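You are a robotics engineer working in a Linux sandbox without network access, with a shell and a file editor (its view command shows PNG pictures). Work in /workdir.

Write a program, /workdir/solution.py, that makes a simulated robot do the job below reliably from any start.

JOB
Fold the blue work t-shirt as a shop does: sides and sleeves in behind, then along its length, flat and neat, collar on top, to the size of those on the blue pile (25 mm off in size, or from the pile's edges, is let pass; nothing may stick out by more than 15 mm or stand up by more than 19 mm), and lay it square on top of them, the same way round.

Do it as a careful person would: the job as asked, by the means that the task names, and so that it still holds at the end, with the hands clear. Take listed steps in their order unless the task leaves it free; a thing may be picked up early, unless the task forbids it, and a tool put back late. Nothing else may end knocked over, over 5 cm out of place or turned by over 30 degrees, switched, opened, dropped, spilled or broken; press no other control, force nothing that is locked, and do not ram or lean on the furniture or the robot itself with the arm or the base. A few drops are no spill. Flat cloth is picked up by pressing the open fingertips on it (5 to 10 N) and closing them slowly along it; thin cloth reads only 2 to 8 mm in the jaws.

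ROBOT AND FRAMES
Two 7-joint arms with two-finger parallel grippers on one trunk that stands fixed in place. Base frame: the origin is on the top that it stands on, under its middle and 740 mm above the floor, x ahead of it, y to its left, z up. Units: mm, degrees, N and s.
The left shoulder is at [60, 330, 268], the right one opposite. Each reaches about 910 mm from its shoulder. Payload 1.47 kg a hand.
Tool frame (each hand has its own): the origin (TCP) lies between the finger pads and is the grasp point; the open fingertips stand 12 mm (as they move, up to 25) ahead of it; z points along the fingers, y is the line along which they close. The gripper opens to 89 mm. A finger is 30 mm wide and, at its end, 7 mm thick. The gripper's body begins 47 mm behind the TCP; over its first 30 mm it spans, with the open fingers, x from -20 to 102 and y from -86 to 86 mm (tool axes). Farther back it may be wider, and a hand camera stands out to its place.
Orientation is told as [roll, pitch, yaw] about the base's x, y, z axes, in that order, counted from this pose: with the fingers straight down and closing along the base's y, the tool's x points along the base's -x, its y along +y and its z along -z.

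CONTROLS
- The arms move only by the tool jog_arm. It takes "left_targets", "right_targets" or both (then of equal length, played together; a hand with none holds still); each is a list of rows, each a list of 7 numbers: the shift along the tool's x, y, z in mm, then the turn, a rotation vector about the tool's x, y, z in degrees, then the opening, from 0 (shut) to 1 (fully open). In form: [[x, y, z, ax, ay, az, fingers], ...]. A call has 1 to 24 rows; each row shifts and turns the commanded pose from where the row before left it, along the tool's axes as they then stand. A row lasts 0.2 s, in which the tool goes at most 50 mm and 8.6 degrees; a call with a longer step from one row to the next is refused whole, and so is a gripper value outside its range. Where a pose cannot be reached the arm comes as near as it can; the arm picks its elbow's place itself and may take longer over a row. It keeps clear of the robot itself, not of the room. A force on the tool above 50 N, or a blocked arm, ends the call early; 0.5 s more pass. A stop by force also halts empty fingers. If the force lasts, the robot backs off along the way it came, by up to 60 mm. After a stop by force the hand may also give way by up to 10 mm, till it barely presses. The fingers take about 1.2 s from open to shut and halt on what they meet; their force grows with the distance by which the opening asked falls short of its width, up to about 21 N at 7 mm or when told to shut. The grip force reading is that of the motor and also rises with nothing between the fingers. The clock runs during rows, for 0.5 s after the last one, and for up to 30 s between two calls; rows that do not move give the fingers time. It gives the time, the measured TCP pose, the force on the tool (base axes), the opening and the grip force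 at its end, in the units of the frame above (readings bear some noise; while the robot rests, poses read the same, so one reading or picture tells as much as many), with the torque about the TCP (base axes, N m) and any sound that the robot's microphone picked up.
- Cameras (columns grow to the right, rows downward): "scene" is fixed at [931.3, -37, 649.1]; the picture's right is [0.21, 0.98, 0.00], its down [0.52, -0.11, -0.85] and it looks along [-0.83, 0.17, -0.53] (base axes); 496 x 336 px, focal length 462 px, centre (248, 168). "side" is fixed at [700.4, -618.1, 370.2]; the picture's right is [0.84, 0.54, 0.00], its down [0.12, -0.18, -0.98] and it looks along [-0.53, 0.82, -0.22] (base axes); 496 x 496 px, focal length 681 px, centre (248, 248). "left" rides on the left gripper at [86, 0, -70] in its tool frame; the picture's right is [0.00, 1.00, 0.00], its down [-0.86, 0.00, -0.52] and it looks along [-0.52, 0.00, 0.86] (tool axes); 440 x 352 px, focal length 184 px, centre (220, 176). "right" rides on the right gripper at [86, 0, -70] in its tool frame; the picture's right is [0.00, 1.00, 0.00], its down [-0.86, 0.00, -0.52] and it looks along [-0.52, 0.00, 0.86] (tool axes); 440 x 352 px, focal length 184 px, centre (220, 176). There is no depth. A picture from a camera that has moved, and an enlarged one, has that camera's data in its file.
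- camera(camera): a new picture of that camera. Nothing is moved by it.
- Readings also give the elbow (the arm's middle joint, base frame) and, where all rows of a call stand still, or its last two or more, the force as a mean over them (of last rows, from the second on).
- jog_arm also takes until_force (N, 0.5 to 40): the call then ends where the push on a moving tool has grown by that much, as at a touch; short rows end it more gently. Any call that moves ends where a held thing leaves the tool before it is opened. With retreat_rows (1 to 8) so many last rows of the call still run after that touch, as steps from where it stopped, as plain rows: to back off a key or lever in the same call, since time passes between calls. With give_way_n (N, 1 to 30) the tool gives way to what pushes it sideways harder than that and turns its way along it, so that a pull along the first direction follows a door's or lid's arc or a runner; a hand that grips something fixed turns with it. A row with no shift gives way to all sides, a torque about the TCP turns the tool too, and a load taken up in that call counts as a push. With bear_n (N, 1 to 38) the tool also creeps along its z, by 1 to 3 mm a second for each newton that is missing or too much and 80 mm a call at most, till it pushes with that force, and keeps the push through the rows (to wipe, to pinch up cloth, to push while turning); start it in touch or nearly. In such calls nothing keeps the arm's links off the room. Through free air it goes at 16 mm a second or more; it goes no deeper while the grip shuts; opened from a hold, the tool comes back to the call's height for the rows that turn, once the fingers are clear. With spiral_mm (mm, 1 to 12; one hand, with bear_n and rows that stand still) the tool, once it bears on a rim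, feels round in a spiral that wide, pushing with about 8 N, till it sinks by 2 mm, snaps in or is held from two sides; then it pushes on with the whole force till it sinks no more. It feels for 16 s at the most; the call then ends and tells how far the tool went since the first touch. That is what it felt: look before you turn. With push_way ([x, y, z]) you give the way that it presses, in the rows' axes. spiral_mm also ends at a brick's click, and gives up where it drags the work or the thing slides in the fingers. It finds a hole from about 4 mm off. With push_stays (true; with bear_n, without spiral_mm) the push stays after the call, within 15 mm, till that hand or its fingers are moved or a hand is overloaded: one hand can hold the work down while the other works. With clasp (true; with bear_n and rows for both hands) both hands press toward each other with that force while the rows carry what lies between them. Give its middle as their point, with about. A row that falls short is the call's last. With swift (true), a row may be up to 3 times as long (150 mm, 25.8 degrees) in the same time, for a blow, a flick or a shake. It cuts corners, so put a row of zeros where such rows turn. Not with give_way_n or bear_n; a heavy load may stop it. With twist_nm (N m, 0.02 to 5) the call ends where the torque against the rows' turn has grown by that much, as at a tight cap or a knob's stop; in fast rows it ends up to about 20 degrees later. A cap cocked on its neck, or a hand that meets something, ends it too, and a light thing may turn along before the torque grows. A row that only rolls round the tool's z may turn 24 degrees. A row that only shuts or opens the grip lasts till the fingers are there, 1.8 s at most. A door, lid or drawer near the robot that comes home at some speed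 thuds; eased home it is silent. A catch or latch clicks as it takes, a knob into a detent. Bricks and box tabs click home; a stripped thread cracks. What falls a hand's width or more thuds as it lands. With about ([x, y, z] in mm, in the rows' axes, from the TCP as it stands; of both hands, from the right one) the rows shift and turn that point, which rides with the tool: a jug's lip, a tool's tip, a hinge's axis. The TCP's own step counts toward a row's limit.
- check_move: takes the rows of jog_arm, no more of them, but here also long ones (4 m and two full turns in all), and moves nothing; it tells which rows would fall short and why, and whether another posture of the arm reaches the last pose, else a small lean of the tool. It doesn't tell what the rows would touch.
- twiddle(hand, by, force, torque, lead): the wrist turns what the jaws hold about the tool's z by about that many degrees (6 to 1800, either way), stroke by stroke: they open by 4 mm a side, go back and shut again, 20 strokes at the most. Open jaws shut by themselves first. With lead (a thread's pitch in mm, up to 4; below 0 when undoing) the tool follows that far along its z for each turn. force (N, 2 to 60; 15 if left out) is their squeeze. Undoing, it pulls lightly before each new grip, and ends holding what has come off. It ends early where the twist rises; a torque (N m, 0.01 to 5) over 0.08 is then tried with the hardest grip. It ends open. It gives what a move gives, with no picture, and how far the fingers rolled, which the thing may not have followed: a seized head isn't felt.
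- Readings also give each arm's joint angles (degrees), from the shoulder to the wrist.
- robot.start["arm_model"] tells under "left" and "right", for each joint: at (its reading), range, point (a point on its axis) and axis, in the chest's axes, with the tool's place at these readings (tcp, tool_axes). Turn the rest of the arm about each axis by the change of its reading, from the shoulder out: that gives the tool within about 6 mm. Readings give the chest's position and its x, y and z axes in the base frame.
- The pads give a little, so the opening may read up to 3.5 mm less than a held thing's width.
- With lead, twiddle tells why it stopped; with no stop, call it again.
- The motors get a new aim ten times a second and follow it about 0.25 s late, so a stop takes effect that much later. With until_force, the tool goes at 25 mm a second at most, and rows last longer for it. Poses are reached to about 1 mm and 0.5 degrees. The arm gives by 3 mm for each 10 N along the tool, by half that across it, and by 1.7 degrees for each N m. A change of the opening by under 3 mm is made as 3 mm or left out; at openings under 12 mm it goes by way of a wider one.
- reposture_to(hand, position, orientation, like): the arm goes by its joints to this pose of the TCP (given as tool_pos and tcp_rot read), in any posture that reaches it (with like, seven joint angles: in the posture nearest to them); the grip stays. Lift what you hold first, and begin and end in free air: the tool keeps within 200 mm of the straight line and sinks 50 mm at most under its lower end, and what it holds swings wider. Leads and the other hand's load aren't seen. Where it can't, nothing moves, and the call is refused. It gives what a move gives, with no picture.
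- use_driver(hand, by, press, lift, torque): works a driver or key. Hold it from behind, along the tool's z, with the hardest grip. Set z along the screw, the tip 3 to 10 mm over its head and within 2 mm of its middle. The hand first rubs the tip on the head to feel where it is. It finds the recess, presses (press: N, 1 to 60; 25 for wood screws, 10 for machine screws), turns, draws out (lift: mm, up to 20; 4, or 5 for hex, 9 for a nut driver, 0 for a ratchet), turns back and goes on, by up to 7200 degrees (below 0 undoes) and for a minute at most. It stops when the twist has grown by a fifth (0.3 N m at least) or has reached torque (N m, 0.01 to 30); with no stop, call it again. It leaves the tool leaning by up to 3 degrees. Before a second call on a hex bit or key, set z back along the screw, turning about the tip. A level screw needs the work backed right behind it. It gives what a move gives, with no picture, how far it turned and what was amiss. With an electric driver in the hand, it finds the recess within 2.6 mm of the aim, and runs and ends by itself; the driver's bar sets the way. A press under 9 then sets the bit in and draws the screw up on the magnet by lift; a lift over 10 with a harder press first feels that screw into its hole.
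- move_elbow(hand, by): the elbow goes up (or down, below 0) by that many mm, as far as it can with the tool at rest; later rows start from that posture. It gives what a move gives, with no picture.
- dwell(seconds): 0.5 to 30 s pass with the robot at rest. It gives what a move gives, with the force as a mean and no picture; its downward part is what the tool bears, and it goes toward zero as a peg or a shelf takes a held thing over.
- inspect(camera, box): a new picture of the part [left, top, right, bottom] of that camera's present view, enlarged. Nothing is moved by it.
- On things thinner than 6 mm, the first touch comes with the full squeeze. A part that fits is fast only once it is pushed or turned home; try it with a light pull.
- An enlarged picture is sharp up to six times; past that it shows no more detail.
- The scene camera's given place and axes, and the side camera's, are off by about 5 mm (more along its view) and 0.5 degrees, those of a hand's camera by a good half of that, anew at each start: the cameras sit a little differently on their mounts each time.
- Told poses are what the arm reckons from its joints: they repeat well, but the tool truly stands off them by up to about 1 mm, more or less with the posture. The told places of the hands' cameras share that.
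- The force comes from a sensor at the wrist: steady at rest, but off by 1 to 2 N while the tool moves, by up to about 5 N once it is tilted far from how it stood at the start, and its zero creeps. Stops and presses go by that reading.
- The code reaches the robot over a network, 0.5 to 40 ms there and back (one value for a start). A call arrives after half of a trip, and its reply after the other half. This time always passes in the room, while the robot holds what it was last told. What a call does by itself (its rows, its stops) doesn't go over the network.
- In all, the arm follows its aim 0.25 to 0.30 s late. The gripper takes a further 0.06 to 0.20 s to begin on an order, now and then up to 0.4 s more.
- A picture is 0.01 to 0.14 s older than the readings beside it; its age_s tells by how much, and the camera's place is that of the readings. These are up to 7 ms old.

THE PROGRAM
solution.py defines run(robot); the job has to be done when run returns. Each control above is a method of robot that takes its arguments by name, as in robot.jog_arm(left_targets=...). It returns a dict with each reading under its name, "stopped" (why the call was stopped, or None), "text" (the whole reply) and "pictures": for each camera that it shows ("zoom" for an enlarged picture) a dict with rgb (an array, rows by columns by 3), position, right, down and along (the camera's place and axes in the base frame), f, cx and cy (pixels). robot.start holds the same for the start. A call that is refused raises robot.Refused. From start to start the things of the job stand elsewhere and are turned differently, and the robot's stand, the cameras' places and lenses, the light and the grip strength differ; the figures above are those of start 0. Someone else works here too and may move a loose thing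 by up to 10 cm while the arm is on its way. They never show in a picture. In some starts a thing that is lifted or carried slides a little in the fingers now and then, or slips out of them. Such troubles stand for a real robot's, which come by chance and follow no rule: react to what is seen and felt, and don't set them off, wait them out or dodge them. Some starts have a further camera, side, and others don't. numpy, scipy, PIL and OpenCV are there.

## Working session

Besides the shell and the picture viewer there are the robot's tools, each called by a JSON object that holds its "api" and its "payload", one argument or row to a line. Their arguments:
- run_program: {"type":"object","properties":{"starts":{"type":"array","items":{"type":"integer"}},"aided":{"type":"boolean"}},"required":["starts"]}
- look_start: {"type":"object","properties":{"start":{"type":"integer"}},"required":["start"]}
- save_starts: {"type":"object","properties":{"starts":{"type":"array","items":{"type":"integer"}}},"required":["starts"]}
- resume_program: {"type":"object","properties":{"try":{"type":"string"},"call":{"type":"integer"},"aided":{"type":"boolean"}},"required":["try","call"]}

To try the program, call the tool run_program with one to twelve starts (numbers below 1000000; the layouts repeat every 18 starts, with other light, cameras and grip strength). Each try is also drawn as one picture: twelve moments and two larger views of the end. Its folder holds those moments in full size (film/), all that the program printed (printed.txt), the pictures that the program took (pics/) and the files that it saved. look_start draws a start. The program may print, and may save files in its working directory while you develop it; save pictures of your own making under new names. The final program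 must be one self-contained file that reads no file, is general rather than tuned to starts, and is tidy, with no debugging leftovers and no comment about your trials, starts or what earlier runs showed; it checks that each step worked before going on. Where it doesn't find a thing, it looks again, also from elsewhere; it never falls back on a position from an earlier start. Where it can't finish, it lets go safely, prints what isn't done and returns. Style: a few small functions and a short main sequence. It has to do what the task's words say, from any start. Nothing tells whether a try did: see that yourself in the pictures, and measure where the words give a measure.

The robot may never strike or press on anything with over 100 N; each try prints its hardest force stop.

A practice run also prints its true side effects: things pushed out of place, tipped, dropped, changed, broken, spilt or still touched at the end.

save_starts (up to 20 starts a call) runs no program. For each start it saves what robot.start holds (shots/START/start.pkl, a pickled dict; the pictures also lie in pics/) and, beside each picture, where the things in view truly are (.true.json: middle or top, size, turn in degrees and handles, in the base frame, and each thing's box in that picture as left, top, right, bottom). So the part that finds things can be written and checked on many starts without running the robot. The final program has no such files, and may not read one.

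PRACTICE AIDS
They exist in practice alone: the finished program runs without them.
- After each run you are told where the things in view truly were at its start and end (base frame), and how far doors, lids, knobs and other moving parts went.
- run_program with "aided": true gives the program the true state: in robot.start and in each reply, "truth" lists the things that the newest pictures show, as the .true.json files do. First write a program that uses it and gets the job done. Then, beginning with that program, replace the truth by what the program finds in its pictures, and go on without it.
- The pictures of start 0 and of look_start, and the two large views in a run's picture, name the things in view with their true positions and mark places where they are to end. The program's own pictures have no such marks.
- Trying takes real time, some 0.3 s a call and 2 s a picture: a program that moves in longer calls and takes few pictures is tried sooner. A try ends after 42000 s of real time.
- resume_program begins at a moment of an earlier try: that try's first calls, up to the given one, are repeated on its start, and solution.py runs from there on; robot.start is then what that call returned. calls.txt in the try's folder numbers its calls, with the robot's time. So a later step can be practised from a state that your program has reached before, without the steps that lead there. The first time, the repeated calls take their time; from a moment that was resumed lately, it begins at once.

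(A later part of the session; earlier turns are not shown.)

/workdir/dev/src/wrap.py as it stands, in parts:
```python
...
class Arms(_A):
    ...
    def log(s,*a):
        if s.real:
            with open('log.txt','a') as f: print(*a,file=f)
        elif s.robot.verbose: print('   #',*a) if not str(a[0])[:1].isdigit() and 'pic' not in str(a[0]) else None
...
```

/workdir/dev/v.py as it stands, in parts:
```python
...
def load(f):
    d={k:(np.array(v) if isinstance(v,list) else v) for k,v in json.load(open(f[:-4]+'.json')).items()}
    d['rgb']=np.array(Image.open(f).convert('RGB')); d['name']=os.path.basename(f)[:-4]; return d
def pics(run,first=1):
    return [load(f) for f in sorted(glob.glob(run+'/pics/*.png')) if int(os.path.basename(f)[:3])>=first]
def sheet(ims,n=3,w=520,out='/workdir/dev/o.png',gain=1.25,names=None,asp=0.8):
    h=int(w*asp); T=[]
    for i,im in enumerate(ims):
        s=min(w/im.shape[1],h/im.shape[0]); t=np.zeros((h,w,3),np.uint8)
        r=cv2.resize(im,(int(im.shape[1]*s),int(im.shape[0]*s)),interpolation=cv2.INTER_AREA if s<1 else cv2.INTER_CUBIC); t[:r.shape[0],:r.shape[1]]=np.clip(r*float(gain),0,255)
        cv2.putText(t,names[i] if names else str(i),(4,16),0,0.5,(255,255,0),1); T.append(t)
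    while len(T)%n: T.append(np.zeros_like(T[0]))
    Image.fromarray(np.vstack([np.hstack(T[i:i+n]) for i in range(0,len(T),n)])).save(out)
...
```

View /workdir/dev/o.png

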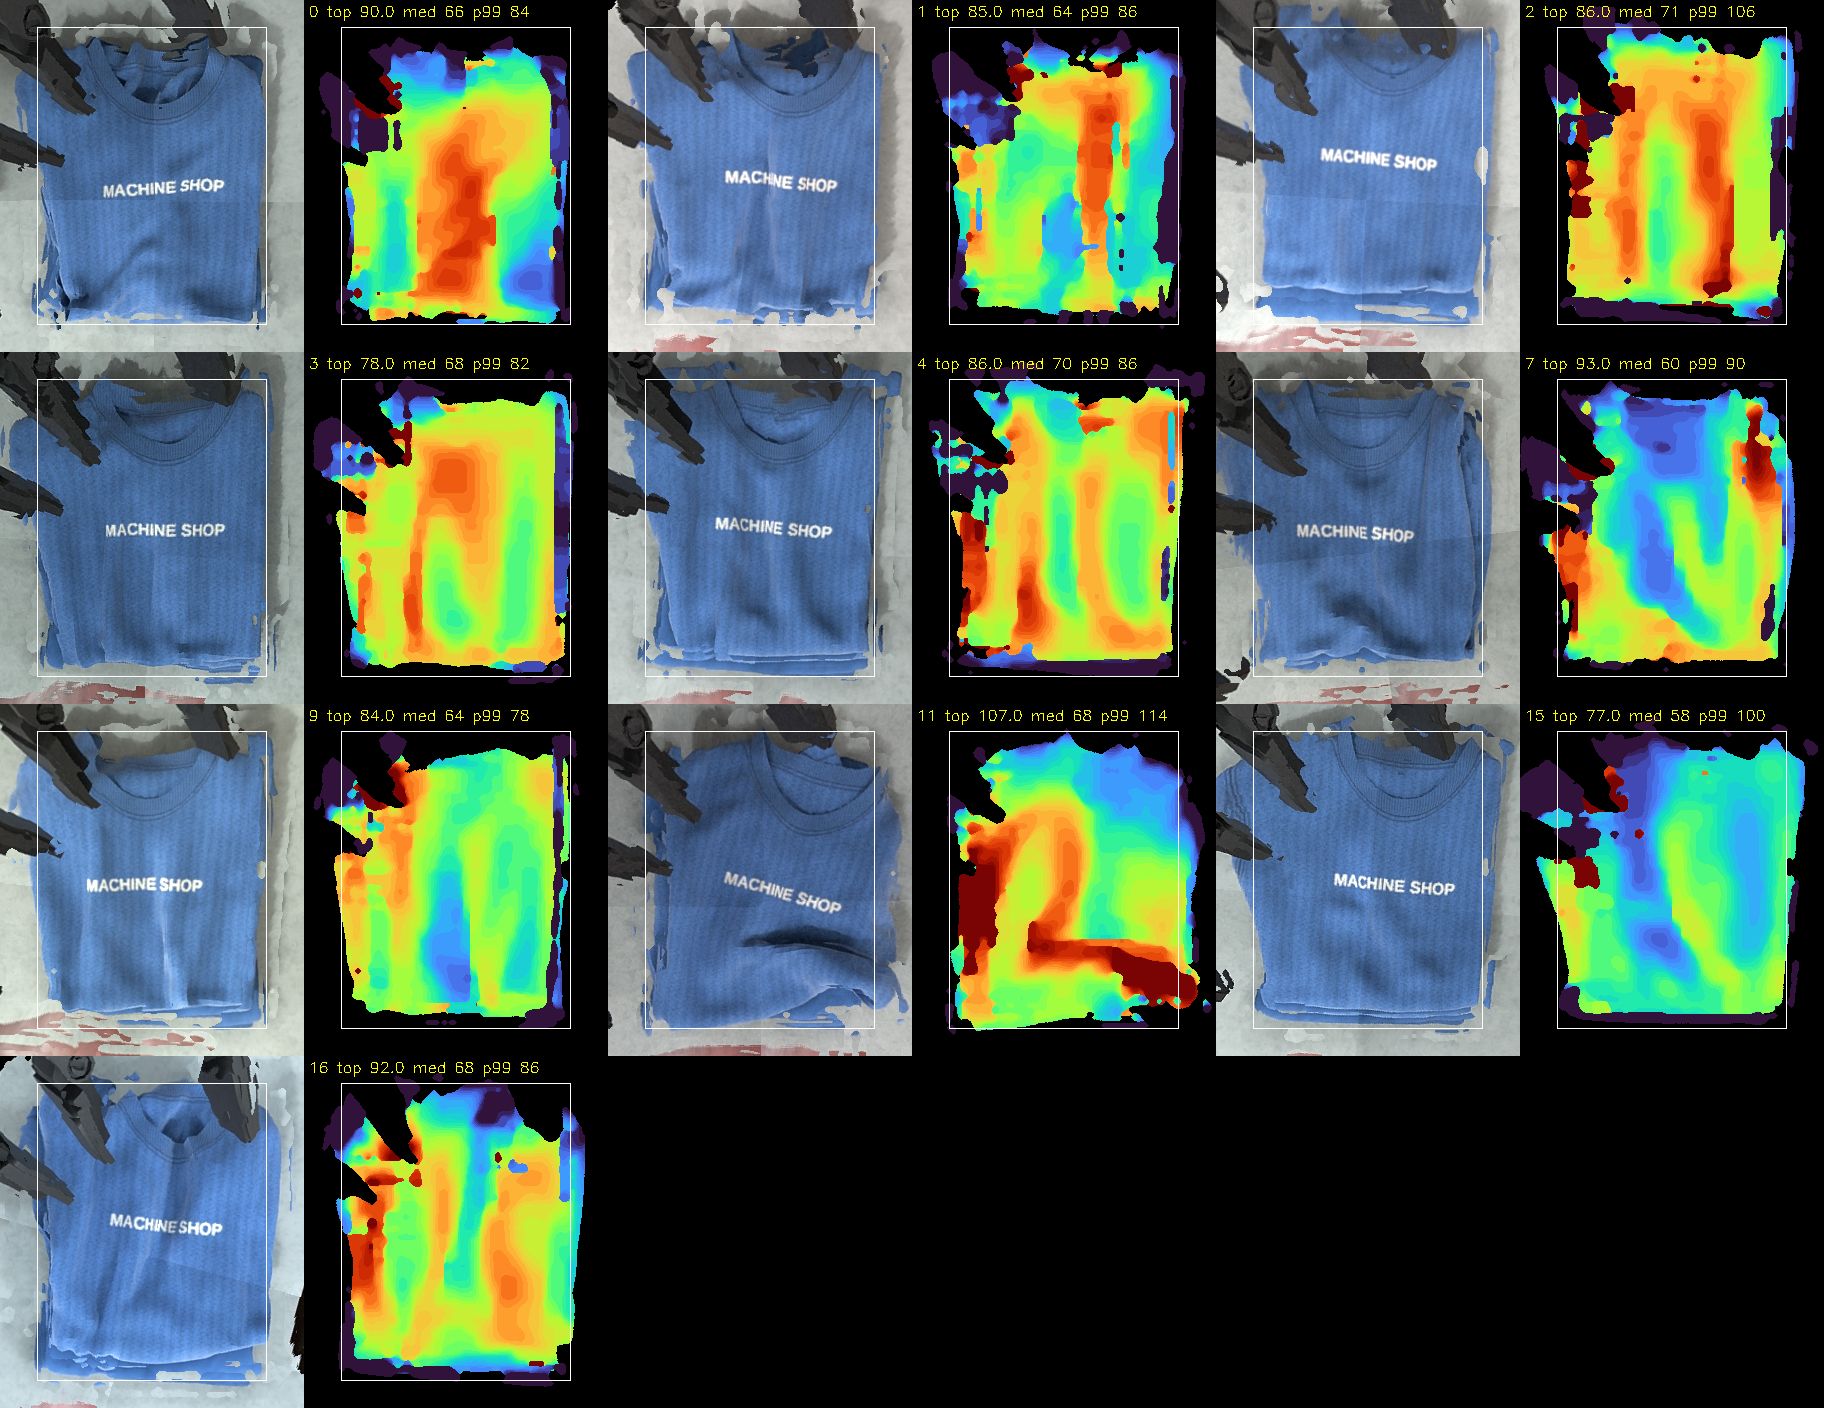

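```bash
cd /workdir/runs; for d in $(ls -d 01[78]_* | sort -V); do echo -n "$d: "; grep -E "pic .* right .* top|pic .* zoom|pic .*left .* top" $d/log.txt | sed -E 's/.* top ([0-9.]+).*/\1/' | uniq | tr '\n' ' '; echo; done; sed -n 1,200p 018_start15/log.txt | cut -c1-230 | sed -E 's/ q\[[^]]*\]//g' | sed -n 20,110p
```

```text
017_start0: 65.0 39.0 27.0 43.0 
017_start2: 65.0 35.0 38.0 50.0 65.0 
017_start3: 65.0 34.0 32.0 34.0 81.0 
017_start4: 65.0 36.0 33.0 30.0 77.0 
017_start5: 65.0 34.0 39.0 44.0 73.0 
017_start6: 65.0 33.0 86.0 
017_start7: 65.0 32.0 49.0 
017_start9: 65.0 35.0 32.0 45.0 76.0 
017_start10: 65.0 21.0 31.0 32.0 86.0 
017_start12: 65.0 33.0 30.0 31.0 82.0 
017_start13: 65.0 33.0 32.0 41.0 77.0 
017_start16: 65.0 41.0 39.0 37.0 41.0 77.0 
018_start0: 65.0 30.0 27.0 46.0 90.0 
018_start1: 65.0 34.0 28.0 39.0 85.0 
018_start2: 65.0 34.0 30.0 86.0 
018_start3: 65.0 19.0 25.0 33.0 78.0 
018_start4: 65.0 38.0 29.0 37.0 86.0 
018_start7: 65.0 37.0 35.0 93.0 
018_start8: 65.0 26.0 25.0 33.0 
018_start9: 65.0 29.0 28.0 31.0 84.0 
018_start11: 65.0 34.0 27.0 35.0 54.0 107.0 
018_start14: 65.0 
018_start15: 65.0 35.0 26.0 30.0 77.0 
018_start16: 65.0 38.0 34.0 40.0 92.0 
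18 spread t41.9 r635 |l [410, 94, 13] F[-2.7, -3.1, 4.8] w3.6 |r [-86, -67, 13] F[2.2, -0.1, 0.3] w4.0  
19 spread t44.2 r671 |l [410, 93, 12] F[-1.0, -1.0, 0.6] w26.4 |r [-87, -67, 12] F[0.1, -0.0, -0.2] w26.8  
20 spread t45.4 r685 |l [440, 84, 104] F[-1.1, -0.8, -0.1] w26.4 |r [-62, -77, 106] F[-0.1, -0.1, -0.4] w26.8  
21 find_pile t47.8 r709 |l [764, 85, 374] F[-0.1, -1.1, -0.4] w26.4 |r [-61, -77, 106] F[-0.3, 0.0, -0.1] w26.8  
   pic 22 left [[-83, -40, 2], [-20, -385, -145], [477, -395, -206], [419, 116, 7], [586, -220, 2]] top 35.0 pile[776, -54, 29]/1 pile[773, -49, 9]/-2
PILE [777.1 -51.4] 1.4 269 348 short [73. -2.] back 15.0
23 find_shirt t49.4 r725 |l [553, 104, 314] F[-0.3, -1.0, 0.3] w26.4 |r [-62, -77, 106] F[0.1, -0.0, -0.3] w26.8  
   pic 24 left [[-83, -40, 2], [-20, -385, -145], [477, -395, -206], [419, 116, 7], [586, -220, 2]] top 35.0 pile[776, -54, 29]/1 pile[773, -49, 9]/-2
25 find_shirt t53.1 r753 |l [553, 104, 314] F[-0.1, -1.1, 0.0] w26.4 |r [204, -320, 314] F[-0.1, 0.2, 0.1] w26.8  
   pic 26 right [[-83, -40, 2], [-20, -385, -145], [477, -395, -206], [419, 116, 7], [586, -220, 2]] top 35.0 pile[776, -54, 29]/1 pile[773, -49, 9]/-2
SHIRT [ 422. -217.] 8.7 wall [243. 239. 240. 240. 238. 307. 276.] front [ -71.  -85. -100.  -84. -126. -139. -151.] ends [155. 170. 162. 164. 146.] [-400. -478. -480.]
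27 fold_wall_side t56.8 r782 |l [553, 104, 314] F[-0.1, -1.1, 0.1] w26.4 |r [-52, -153, 120] F[0.1, 0.3, 0.1] w26.8  
28 fold_wall_side t60.2 r812 |l [522, -65, 119] F[0.1, 0.3, 0.0] w26.4 |r [-52, -153, 120] F[0.1, 0.1, 0.0] w26.8  
   pic 29 right [[-83, -40, 2], [-20, -385, -145], [477, -395, -206], [419, 116, 7], [586, -220, 2]] top 35.0 pile[776, -54, 29]/1 pile[773, -49, 9]/-2
   pic 30 left [[-83, -40, 2], [-20, -385, -145], [477, -395, -206], [419, 116, 7], [586, -220, 2]] top 35.0 pile[776, -54, 29]/1 pile[773, -49, 9]/-2
31 fold_wall_side t61.8 r828 |l [521, -66, 7] F[0.0, 0.1, 0.1] w35.6 |r [-53, -153, 7] F[-0.6, 0.0, -0.1] w36.0  
32 fold_wall_side t68.9 r973 |l [523, -67, 2] F[-1.1, 0.8, 10.3] w4.4 |r [-52, -153, 3] F[0.0, 0.4, 7.0] w4.0  
33 fold_wall_side t73.1 r1043 |l [468, 84, 5] F[0.1, -2.5, 6.3] w4.4 |r [-94, -67, 5] F[0.5, -1.8, 6.6] w3.6  
34 fold_wall_side t75.2 r1082 |l [468, 85, 6] F[-1.2, -0.9, 3.5] w26.4 |r [-94, -67, 6] F[-0.1, 0.0, 0.8] w26.8  
35 fold_wall_side t76.6 r1097 |l [470, 98, 95] F[-0.8, -1.3, -0.1] w26.0 |r [-93, -68, 98] F[-0.4, 0.1, 0.0] w26.8  
36 find_pile t78.9 r1118 |l [764, 84, 374] F[-0.3, -1.3, -0.4] w26.0 |r [-92, -68, 98] F[-0.3, 0.3, 0.1] w26.8  
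   pic 37 left [[-92, -136, 2], [-41, -387, -46], [506, -392, -52], [451, -79, 1], [550, -51, 2]] top 26.0 pile[776, -54, 29]/1 pile[773, -49, 9]/-2
PILE [776.9 -51.8] 1.4 269 348 short [73. -3.] back 15.0
38 find_shirt t80.6 r1136 |l [553, 104, 314] F[-0.1, -1.1, 0.1] w26.0 |r [-93, -68, 98] F[-0.4, 0.4, -0.1] w26.8  
   pic 39 left [[-92, -136, 2], [-41, -387, -46], [506, -392, -52], [451, -79, 1], [550, -51, 2]] top 26.0 pile[776, -54, 29]/1 pile[773, -49, 9]/-2
40 find_shirt t84.6 r1175 |l [554, 104, 314] F[-0.1, -1.1, -0.1] w26.0 |r [204, -320, 314] F[-0.2, 0.5, 0.1] w26.8  
   pic 41 right [[-92, -136, 2], [-41, -387, -46], [506, -392, -52], [451, -79, 1], [550, -51, 2]] top 26.0 pile[776, -54, 29]/1 pile[773, -49, 9]/-2
SHIRT [392. -84.] 15.9 wall [169. 150. 155. 155. 156. 158. 161.] front [-156. -182. -210. -230. -258. -281. -280.] ends [158. 184. 162. 169. 151.] [-498. -491. -489.]
42 fold_front_side t87.3 r1203 |l [554, 104, 314] F[-0.2, -1.1, 0.1] w26.0 |r [-35, -334, 120] F[-0.3, -0.1, -0.3] w26.8  
43 fold_front_side t91.1 r1239 |l [559, -163, 119] F[-0.1, 0.1, -0.2] w26.0 |r [-35, -334, 120] F[0.1, -0.1, -0.1] w26.8  
   pic 44 right [[-92, -136, 2], [-41, -387, -46], [506, -392, -52], [451, -79, 1], [550, -51, 2]] top 26.0 pile[776, -54, 29]/1 pile[773, -49, 9]/-2
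   pic 45 left [[-92, -136, 2], [-41, -387, -46], [506, -392, -52], [451, -79, 1], [550, -51, 2]] top 26.0 pile[776, -54, 29]/1 pile[773, -49, 9]/-2
46 fold_front_side t92.9 r1257 |l [559, -162, 7] F[0.1, 0.2, -0.2] w35.2 |r [-35, -333, 6] F[-0.2, 0.1, 0.1] w35.2  
47 fold_front_side t100.0 r1375 |l [561, -164, 2] F[-0.7, 0.4, 7.2] w3.2 |r [-34, -333, 5] F[-1.3, 0.4, 9.0] w3.2  
48 fold_front_side t104.0 r1446 |l [558, -162, 3] F[0.3, 1.6, 5.0] w3.2 |r [-36, -334, 6] F[-0.1, 1.8, 6.4] w3.2  
49 fold_front_side t106.1 r1482 |l [558, -163, 4] F[0.4, 0.8, 2.0] w26.4 |r [-36, -335, 7] F[-0.4, 0.6, 2.1] w26.4  
50 fold_front_side t107.3 r1496 |l [563, -172, 95] F[-0.1, 0.1, -0.3] w26.4 |r [-26, -342, 95] F[-0.4, 0.8, -0.4] w26.0  
51 find_pile t111.1 r1543 |l [763, 84, 374] F[-0.2, -1.2, -0.3] w26.4 |r [-26, -343, 95] F[0.1, 0.4, 0.0] w26.0  
   pic 52 left [[-89, -148, 2], [-74, -272, 2], [422, -97, 2], [436, -64, 14], [557, -51, 2]] top 30.0 pile[776, -54, 29]/1 pile[773, -49, 9]/-2
PILE [776.9 -51.4] 1.4 269 348 short [73. -3.] back 15.0
53 find_shirt t112.7 r1564 |l [554, 104, 314] F[-0.0, -1.0, -0.3] w26.4 |r [-26, -343, 95] F[-0.6, 0.4, -0.2] w26.0  
   pic 54 left [[-89, -148, 2], [-74, -272, 2], [422, -97, 2], [436, -64, 14], [557, -51, 2]] top 30.0 pile[776, -54, 29]/1 pile[773, -49, 9]/-2
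55 find_shirt t115.1 r1596 |l [554, 104, 314] F[-0.1, -1.2, -0.2] w26.4 |r [204, -319, 315] F[-0.5, 0.5, 0.2] w26.0  
   pic 56 right [[-89, -148, 2], [-74, -272, 2], [422, -97, 2], [436, -64, 14], [557, -51, 2]] top 30.0 pile[776, -54, 29]/1 pile[773, -49, 9]/-2
SHIRT [393. -89.] 18.2 wall [175. 164. 167. 168. 161. 155. 154.] front [-108. -108. -105. -106. -108. -113. -118.] ends [140. 176. 170. 179. 164.] [-507. -498. -489.]
57 nudge_pile t118.0 r1631 |l [961, 4, 130] F[0.6, -0.1, -0.5] w26.4 |r [204, -319, 314] F[-0.7, 0.3, 0.3] w26.0  
58 nudge_pile t119.6 r1652 |l [959, 4, 8] F[0.2, 0.2, -0.4] w13.3 |r [204, -319, 314] F[-0.3, 0.0, 0.0] w26.0  
59 nudge_pile t121.6 r1677 |l [898, 3, 8] F[1.3, 0.4, -0.2] w13.3 |r [204, -319, 314] F[-0.2, 0.4, 0.1] w26.0  
60 nudge_pile t123.0 r1696 |l [918, 4, 141] F[-0.3, 0.1, 0.1] w13.3 |r [204, -319, 314] F[-0.4, 0.0, 0.2] w26.0  
61 find_pile t125.7 r1729 |l [764, 84, 374] F[-0.2, -1.3, -0.6] w13.3 |r [204, -319, 314] F[-0.3, 0.3, 0.0] w26.0  
   pic 62 left [[-89, -148, 2], [-74, -272, 2], [422, -97, 2], [436, -64, 14], [557, -51, 2]] top 30.0 pile[744, -64, 29]/5 pile[740, -59, 9]/2
PILE [744.5 -61.3] 4.8 269 348 short [ 27. -26.] back 15.0
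63 find_shirt t127.5 r1751 |l [553, 105, 314] F[-0.1, -1.3, -0.2] w13.3 |r [204, -319, 314] F[-0.4, 0.2, -0.2] w26.0  
   pic 64 left [[-89, -148, 2], [-74, -272, 2], [422, -97, 2], [436, -64, 14], [557, -51, 2]] top 30.0 pile[744, -64, 29]/5 pile[740, -59, 9]/2
65 find_shirt t128.2 r1760 |l [553, 104, 315] F[-0.1, -1.3, -0.2] w13.3 |r [204, -319, 314] F[-0.6, 0.1, 0.0] w26.0  
   pic 66 right [[-89, -148, 2], [-74, -272, 2], [422, -97, 2], [436, -64, 14], [557, -51, 2]] top 30.0 pile[744, -64, 29]/5 pile[740, -59, 9]/2
SHIRT [393. -89.] 18.4 wall [177. 165. 168. 168. 162. 155. 155.] front [-107. -107. -103. -105. -108. -113. -119.] ends [143. 176. 170. 179. 164.] [-506. -499. -490.]
67 lay_on_pile t131.2 r1798 |l [541, -199, 200] F[-0.1, 0.0, -0.3] w13.3 |r [204, -319, 314] F[-0.6, 0.1, 0.2] w26.0  
68 lay_on_pile t136.7 r1868 |l [540, -199, 200] F[-0.1, -0.1, -0.3] w13.3 |r [217, -43, 120] F[-0.2, -0.4, 0.0] w26.0  
69 lay_on_pile t138.8 r1895 |l [260, -180, 120] F[0.5, 0.1, -0.2] w13.3 |r [217, -43, 120] F[-0.2, -0.2, 0.1] w26.0  
   pic 70 right [[-89, -148, 2], [-74, -272, 2], [422, -97, 2], [436, -64, 14], [557, -51, 2]] top 30.0
   pic 71 left [[-89, -148, 2], [-74, -272, 2], [422, -97, 2], [436, -64, 14], [557, -51, 2]] top 30.0
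72 lay_on_pile t141.2 r1931 |l [258, -177, 7] F[0.7, -0.0, 1.6] w53.6 |r [217, -41, 8] F[-0.4, -0.2, 0.4] w53.6  
73 lay_on_pile t145.3 r2029 |l [259, -178, 9] F[0.4, 0.4, 7.4] w6.0 |r [220, -41, 7] F[0.0, 0.0, 6.9] w7.2  
74 lay_on_pile t146.4 r2064 |l [297, -289, 9] F[0.0, 1.8, 6.7] w5.6 |r [250, -153, 8] F[-0.1, 0.8, 4.6] w6.8  
75 lay_on_pile t148.2 r2104 |l [297, -289, 9] F[-0.2, 1.6, 6.3] w5.6 |r [251, -153, 9] F[-0.2, 0.2, 0.5] w22.8  
76 lay_on_pile t150.0 r2141 |l [297, -289, 9] F[-0.2, 1.5, 6.4] w5.6 |r [252, -158, 16] F[-0.2, -0.2, 4.8] w22.8  
77 lay_on_pile t151.9 r2186 |l [297, -289, 9] F[-0.2, 1.5, 6.2] w5.6 |r [251, -159, 16] F[0.4, -1.3, 4.7] w5.2  
78 lay_on_pile t153.9 r2233 |l [296, -289, 10] F[0.4, 0.4, 1.0] w22.4 |r [251, -159, 16] F[0.2, -1.5, 4.8] w5.2  
79 lay_on_pile t155.5 r2268 |l [300, -290, 8] F[0.1, -0.9, 5.3] w22.8 |r [251, -159, 16] F[0.1, -1.5, 4.8] w5.2  
80 lay_on_pile t157.6 r2312 |l [300, -290, 8] F[-0.4, 0.1, 5.4] w4.8 |r [251, -159, 16] F[-0.0, -1.3, 4.8] w5.2  
DRAPE span 146 tilt 4 short [ -5. -26.]
81 lay_on_pile t160.8 r2364 |l [543, -155, 398] F[0.8, 0.6, -1.2] w4.8 |r [401, -131, 398] F[-0.4, -0.4, -0.7] w4.8  
82 lay_on_pile t163.7 r2404 |l [776, 129, 392] F[1.3, 0.8, -1.3] w4.8 |r [634, 108, 381] F[-0.8, 0.0, -0.1] w4.8  
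83 lay_on_pile t168.6 r2478 |l [828, -202, 57] F[1.6, 1.9, 0.1] w4.8 |r [684, -215, 58] F[-0.8, 0.9, 3.2] w4.4  
84 lay_on_pile t169.9 r2498 |l [828, -202, 57] F[1.8, 1.2, -0.4] w26.4 |r [684, -215, 57] F[-0.8, 0.1, 2.7] w26.4  
85 lay_on_pile t171.4 r2516 |l [829, -201, 55] F[1.8, 1.1, -0.5] w26.4 |r [679, -241, 67] F[-0.6, 0.3, 0.4] w26.4  of reach, approached as far as the arm can: row 1 (ro
86 lay_on_pile t174.3 r2546 |l [829, -200, 56] F[1.7, 1.1, -0.3] w26.4 |r [401, -299, 221] F[-0.1, -0.3, 0.0] w26.4  
87 check t177.7 r2567 |l [725, 122, 374] F[-0.3, -1.4, -0.4] w26.8 |r [401, -299, 221] F[-0.4, -0.3, 0.0] w26.4  
   pic 88 left [[579, 83, 25], [818, 127, 43], [757, -11, 52], [636, 48, 49], [779, 103, 53]] top 77.0 pile[744, -64, 29]/5 pile[740, -59, 9]/2
   pic 89 left [[579, 83, 25], [818, 127, 43], [757, -11, 52], [636, 48, 49], [779, 103, 53]] top 77.0 pile[744, -64, 29]/5 pile[740, -59, 9]/2
90 check t180.2 r2569 |l [653, -19, 204] F[1.3, 0.3, -0.4] w26.8 |r [401, -299, 221] F[-0.4, -0.2, 0.2] w26.4  
   pic 91 left [[579, 83, 25], [818, 127, 43], [757, -11, 52], [636, 48, 49], [779, 103, 53]] top 77.0 pile[744, -64, 29]/5 pile[740, -59, 9]/2
92 check t181.7 r2570 |l [793, -18, 204] F[1.2, 0.2, -0.3] w88.8 |r [401, -299, 221] F[-0.4, -0.3, 0.2] w26.4  
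   pic 93 left [[579, 83, 25], [818, 127, 43], [757, -11, 52], [636, 48, 49], [779, 103, 53]] top 77.0 pile[744, -64, 29]/5 pile[740, -59, 9]/2
94 check t182.9 r2571 |l [793, -139, 205] F[1.6, 0.4, -0.3] w88.8 |r [401, -299, 221] F[-0.5, -0.4, 0.0] w26.4  
   pic 95 left [[579, 83, 25], [818, 127, 43], [757, -11, 52], [636, 48, 49], [779, 103, 53]] top 77.0 pile[744, -64, 29]/5 pile[740, -59, 9]/2
96 check t184.2 r2572 |l [653, -139, 204] F[1.4, 0.1, -0.3] w88.8 |r [400, -299, 221] F[-0.5, -0.2, 0.1] w26.4  
   pic 97 left [[579, 83, 25], [818, 127, 43], [757, -11, 52], [636, 48, 49], [779, 103, 53]] top 77.0 pile[744, -64, 29]/5 pile[740, -59, 9]/2
98 check t188.0 r2585 |l [725, 148, 106] F[-0.6, -5.0, 0.0] w88.8 |r [401, -299, 221] F[-0.5, -0.1, 0.2] w26.4 stopped (left hand): the arm was blocked; the commande
view stopped (left hand): the arm was blocked; the commanded pose is now the measured one
```

```bash
cd /workdir; ls shots | head -30; python3 - <<'EOF'
import json,glob
f=sorted(glob.glob('/workdir/shots/0/pics/*scene.true.json'))
print(f)
for t in json.load(open(f[0])):
    if 'shirt' in t['name'] or 'pile' in t['name']: print(json.dumps(t)[:1500])
EOF
```

```text
0
1
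10
11
12
13
14
15
16
17
2
3
4
5
6
7
8
9
['/workdir/shots/0/pics/000_scene.true.json']Traceback (most recent call last):
  File "<stdin>", line 5, in <module>
TypeError: string indices must be integers, not 'str'
```

```bash
cd /workdir; python3 - <<'EOF'
import json,glob
d=json.load(open('/workdir/shots/0/pics/000_scene.true.json'))
print(d.keys())
for k,v in d.items():
    if isinstance(v,list):
        for t in v:
            if isinstance(t,dict) and ('shirt' in t.get('name','') or 'pile' in t.get('name','')): print(json.dumps(t)[:1200])
    else: print(k,str(v)[:1500])
EOF
ls runs/018_start15 runs/018_start15/film; cat runs/018_start15/printed.txt | tail -20
```

```text
dict_keys(['time_s', 'things'])
time_s 0.0
{"name": "blue work t-shirt", "centre": [260.0, -3.0, 17.0], "corners": [[427.0, 184.0, 35.0], [52.0, 43.0, 3.0], [77.0, -224.0, 3.0], [368.0, -62.0, 10.0]], "top_z": 65.0, "own_corners": [[237.0, -206.0, 2.0], [282.0, -28.0, 6.0], [282.0, -110.0, 1.0], [63.0, -201.0, 3.0]], "lies_open": 0.29, "neck": [60.0, 14.0, 6.0], "box": [88, 197, 313, 317]}
{"name": "folded blue t-shirt", "centre": [540.0, 449.0, 29.0], "size": [286.0, 372.0, 20.0], "yaw": 45.0, "tilt": 0, "foot_top_z": [20.0, 39.0], "box": [392, 248, 496, 336]}
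{"name": "folded blue t-shirt", "centre": [535.0, 451.0, 9.0], "size": [286.0, 372.0, 20.0], "yaw": 42.0, "tilt": 0, "foot_top_z": [-4.0, 22.0], "box": [387, 278, 416, 336]}
runs/018_start15:
calls.txt
film
film.png
log.txt
pics
pile.pkl
printed.txt
solution.py

runs/018_start15/film:
00_0s.png
01_11s.png
02_32s.png
03_44s.png
04_57s.png
05_81s.png
06_93s.png
07_113s.png
08_127s.png
09_145s.png
10_174s.png
11_188s.png
over [12. -4. 39. 29.] (array([776.94797411, -69.31703605]), np.float64(89.30954485871158))
```

View /workdir/start0/pics/000_scene.png

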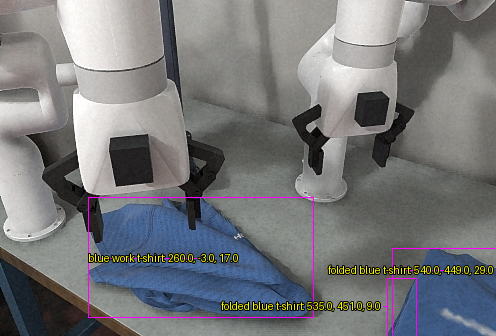

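```bash
cd /workdir/dev; cat > corners.py <<'EOF'
import sys,glob,re,ast,numpy as np
for run in sys.argv[1:]:
  for r in sorted(glob.glob(f'/workdir/runs/{int(run):03d}_*'),key=lambda r:int(r.split('start')[-1])):
    try: L=[l for l in open(r+'/log.txt') if 'pile[' in l and ' top ' in l]
    except: continue
    if not L: continue
    l=L[-1]; m=re.search(r'pile\[(-?\d+), (-?\d+), 29\]/(-?\d+)',l)
    if not m: continue
    u,v,rot=map(int,m.groups()); C=np.array(ast.literal_eval(l[l.index('[['):l.index(']]')+2]),float)
    a=np.radians(rot); d=C[:,:2]-(u,v); X=d@(np.cos(a),np.sin(a)); Y=d@(-np.sin(a),np.cos(a))
    if abs(X[4])<100: print(r.split('/')[-1].ljust(12),*[f"({x:4.0f},{y:4.0f},{z:3.0f})" for x,y,z in zip(X,Y,C[:,2])],l.split(' top ')[1].split()[0])
EOF
python3 corners.py 11 12 13 14 15 16 17 18; ls ../runs/016_start7/pics ../runs/013_start7/pics ../runs/014_start7/pics
```

```text
017_start3   ( -97, 144, 50) (  37, 144, 45) ( -46,  99, 65) (   6,  98, 45) (  32, 175, 41) 81.0
017_start4   ( -82, 160, 59) (  82, 171, 44) ( -27,  87, 57) ( -14, 115, 45) (  36, 162, 44) 77.0
017_start6   (-134, 154, 31) (  89, 173, 44) (  -6,  77, 44) ( -79, 151, 49) (  80, 163, 49) 86.0
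017_start10  ( -97, 136, 49) (  49, 133, 50) ( -13,  93, 64) ( -12,  97, 48) (  16, 165, 41) 86.0
017_start12  ( -62, 150, 59) (  88, 170, 44) ( -59,  92, 63) ( -18, 121, 45) (  49, 170, 43) 82.0
018_start0   (-111, 141, 51) (  68, 112, 59) (  -8,  45, 45) ( -18,  55, 59) (  -8, 157, 41) 90.0
018_start1   ( -87, 139, 53) (  54, 134, 41) (  14,  40, 54) (  -9,  99, 67) (  40, 149, 43) 85.0
018_start2   ( -97, 176, 48) (  69, 164, 50) (  29,  91, 63) ( -36, 113, 56) (  29, 183, 38) 86.0
018_start3   (-128, 140, 51) (  54, 162, 47) ( -29,  67, 66) ( -12,  88, 52) (  16, 166, 42) 78.0
018_start4   (-112, 164, 53) ( 125, 175, 40) (  -4,  62, 49) ( -21, 109, 44) (  31, 167, 47) 86.0
018_start7   (-129, 144, 41) ( 110, 143, 48) (   1,  43, 44) ( -75, 101, 55) (  -2, 162, 41) 93.0
018_start9   (-119, 163, 46) (  95, 165, 52) (  -9,  61, 52) ( -42,  91, 51) (  -4, 159, 46) 84.0
018_start11  ( -49,  86, 56) (  78, 167, 41) (  14, -35, 52) ( -12,  98, 52) (  77, 148, 45) 107.0
018_start15  (-152, 161, 25) (  90, 184, 43) (  18,  52, 52) ( -98, 121, 49) (  49, 163, 53) 77.0
018_start16  ( -72, 143, 50) (  98, 124, 49) (  33,  77, 46) (  -3,  98, 52) (  17, 189, 45) 92.0
../runs/014_start7/pics:
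085_left.json
085_left.png
086_right.json
086_right.png
088_scene.json
088_scene.png
089_side.json
089_side.png
091_scene.json
091_scene.png
092_side.json
092_side.png
094_scene.json
094_scene.png
095_side.json
095_side.png

../runs/016_start7/pics:
087_scene.json
087_scene.png
090_right.json
090_right.png
098_scene.json
098_scene.png
099_side.json
099_side.png
101_scene.json
101_scene.png
102_side.json
102_side.png
108_left.json
108_left.png
110_zoom.json
110_zoom.png
112_zoom.json
112_zoom.png
115_zoom.json
115_zoom.png
117_zoom.json
117_zoom.pngls: cannot access '../runs/013_start7/pics': No such file or directory
```

```bash
cd /workdir/dev; python3 - <<'EOF'
from v import *
P=[p for p in pics('/workdir/runs/016_start7')+pics('/workdir/runs/014_start7') if 'scene' in p['name'] or 'side' in p['name']]
sheet([p['rgb'] for p in P],4,470,names=[p['name'] for p in P],asp=1,gain=1.3)
EOF
```

```text
(no output)
```

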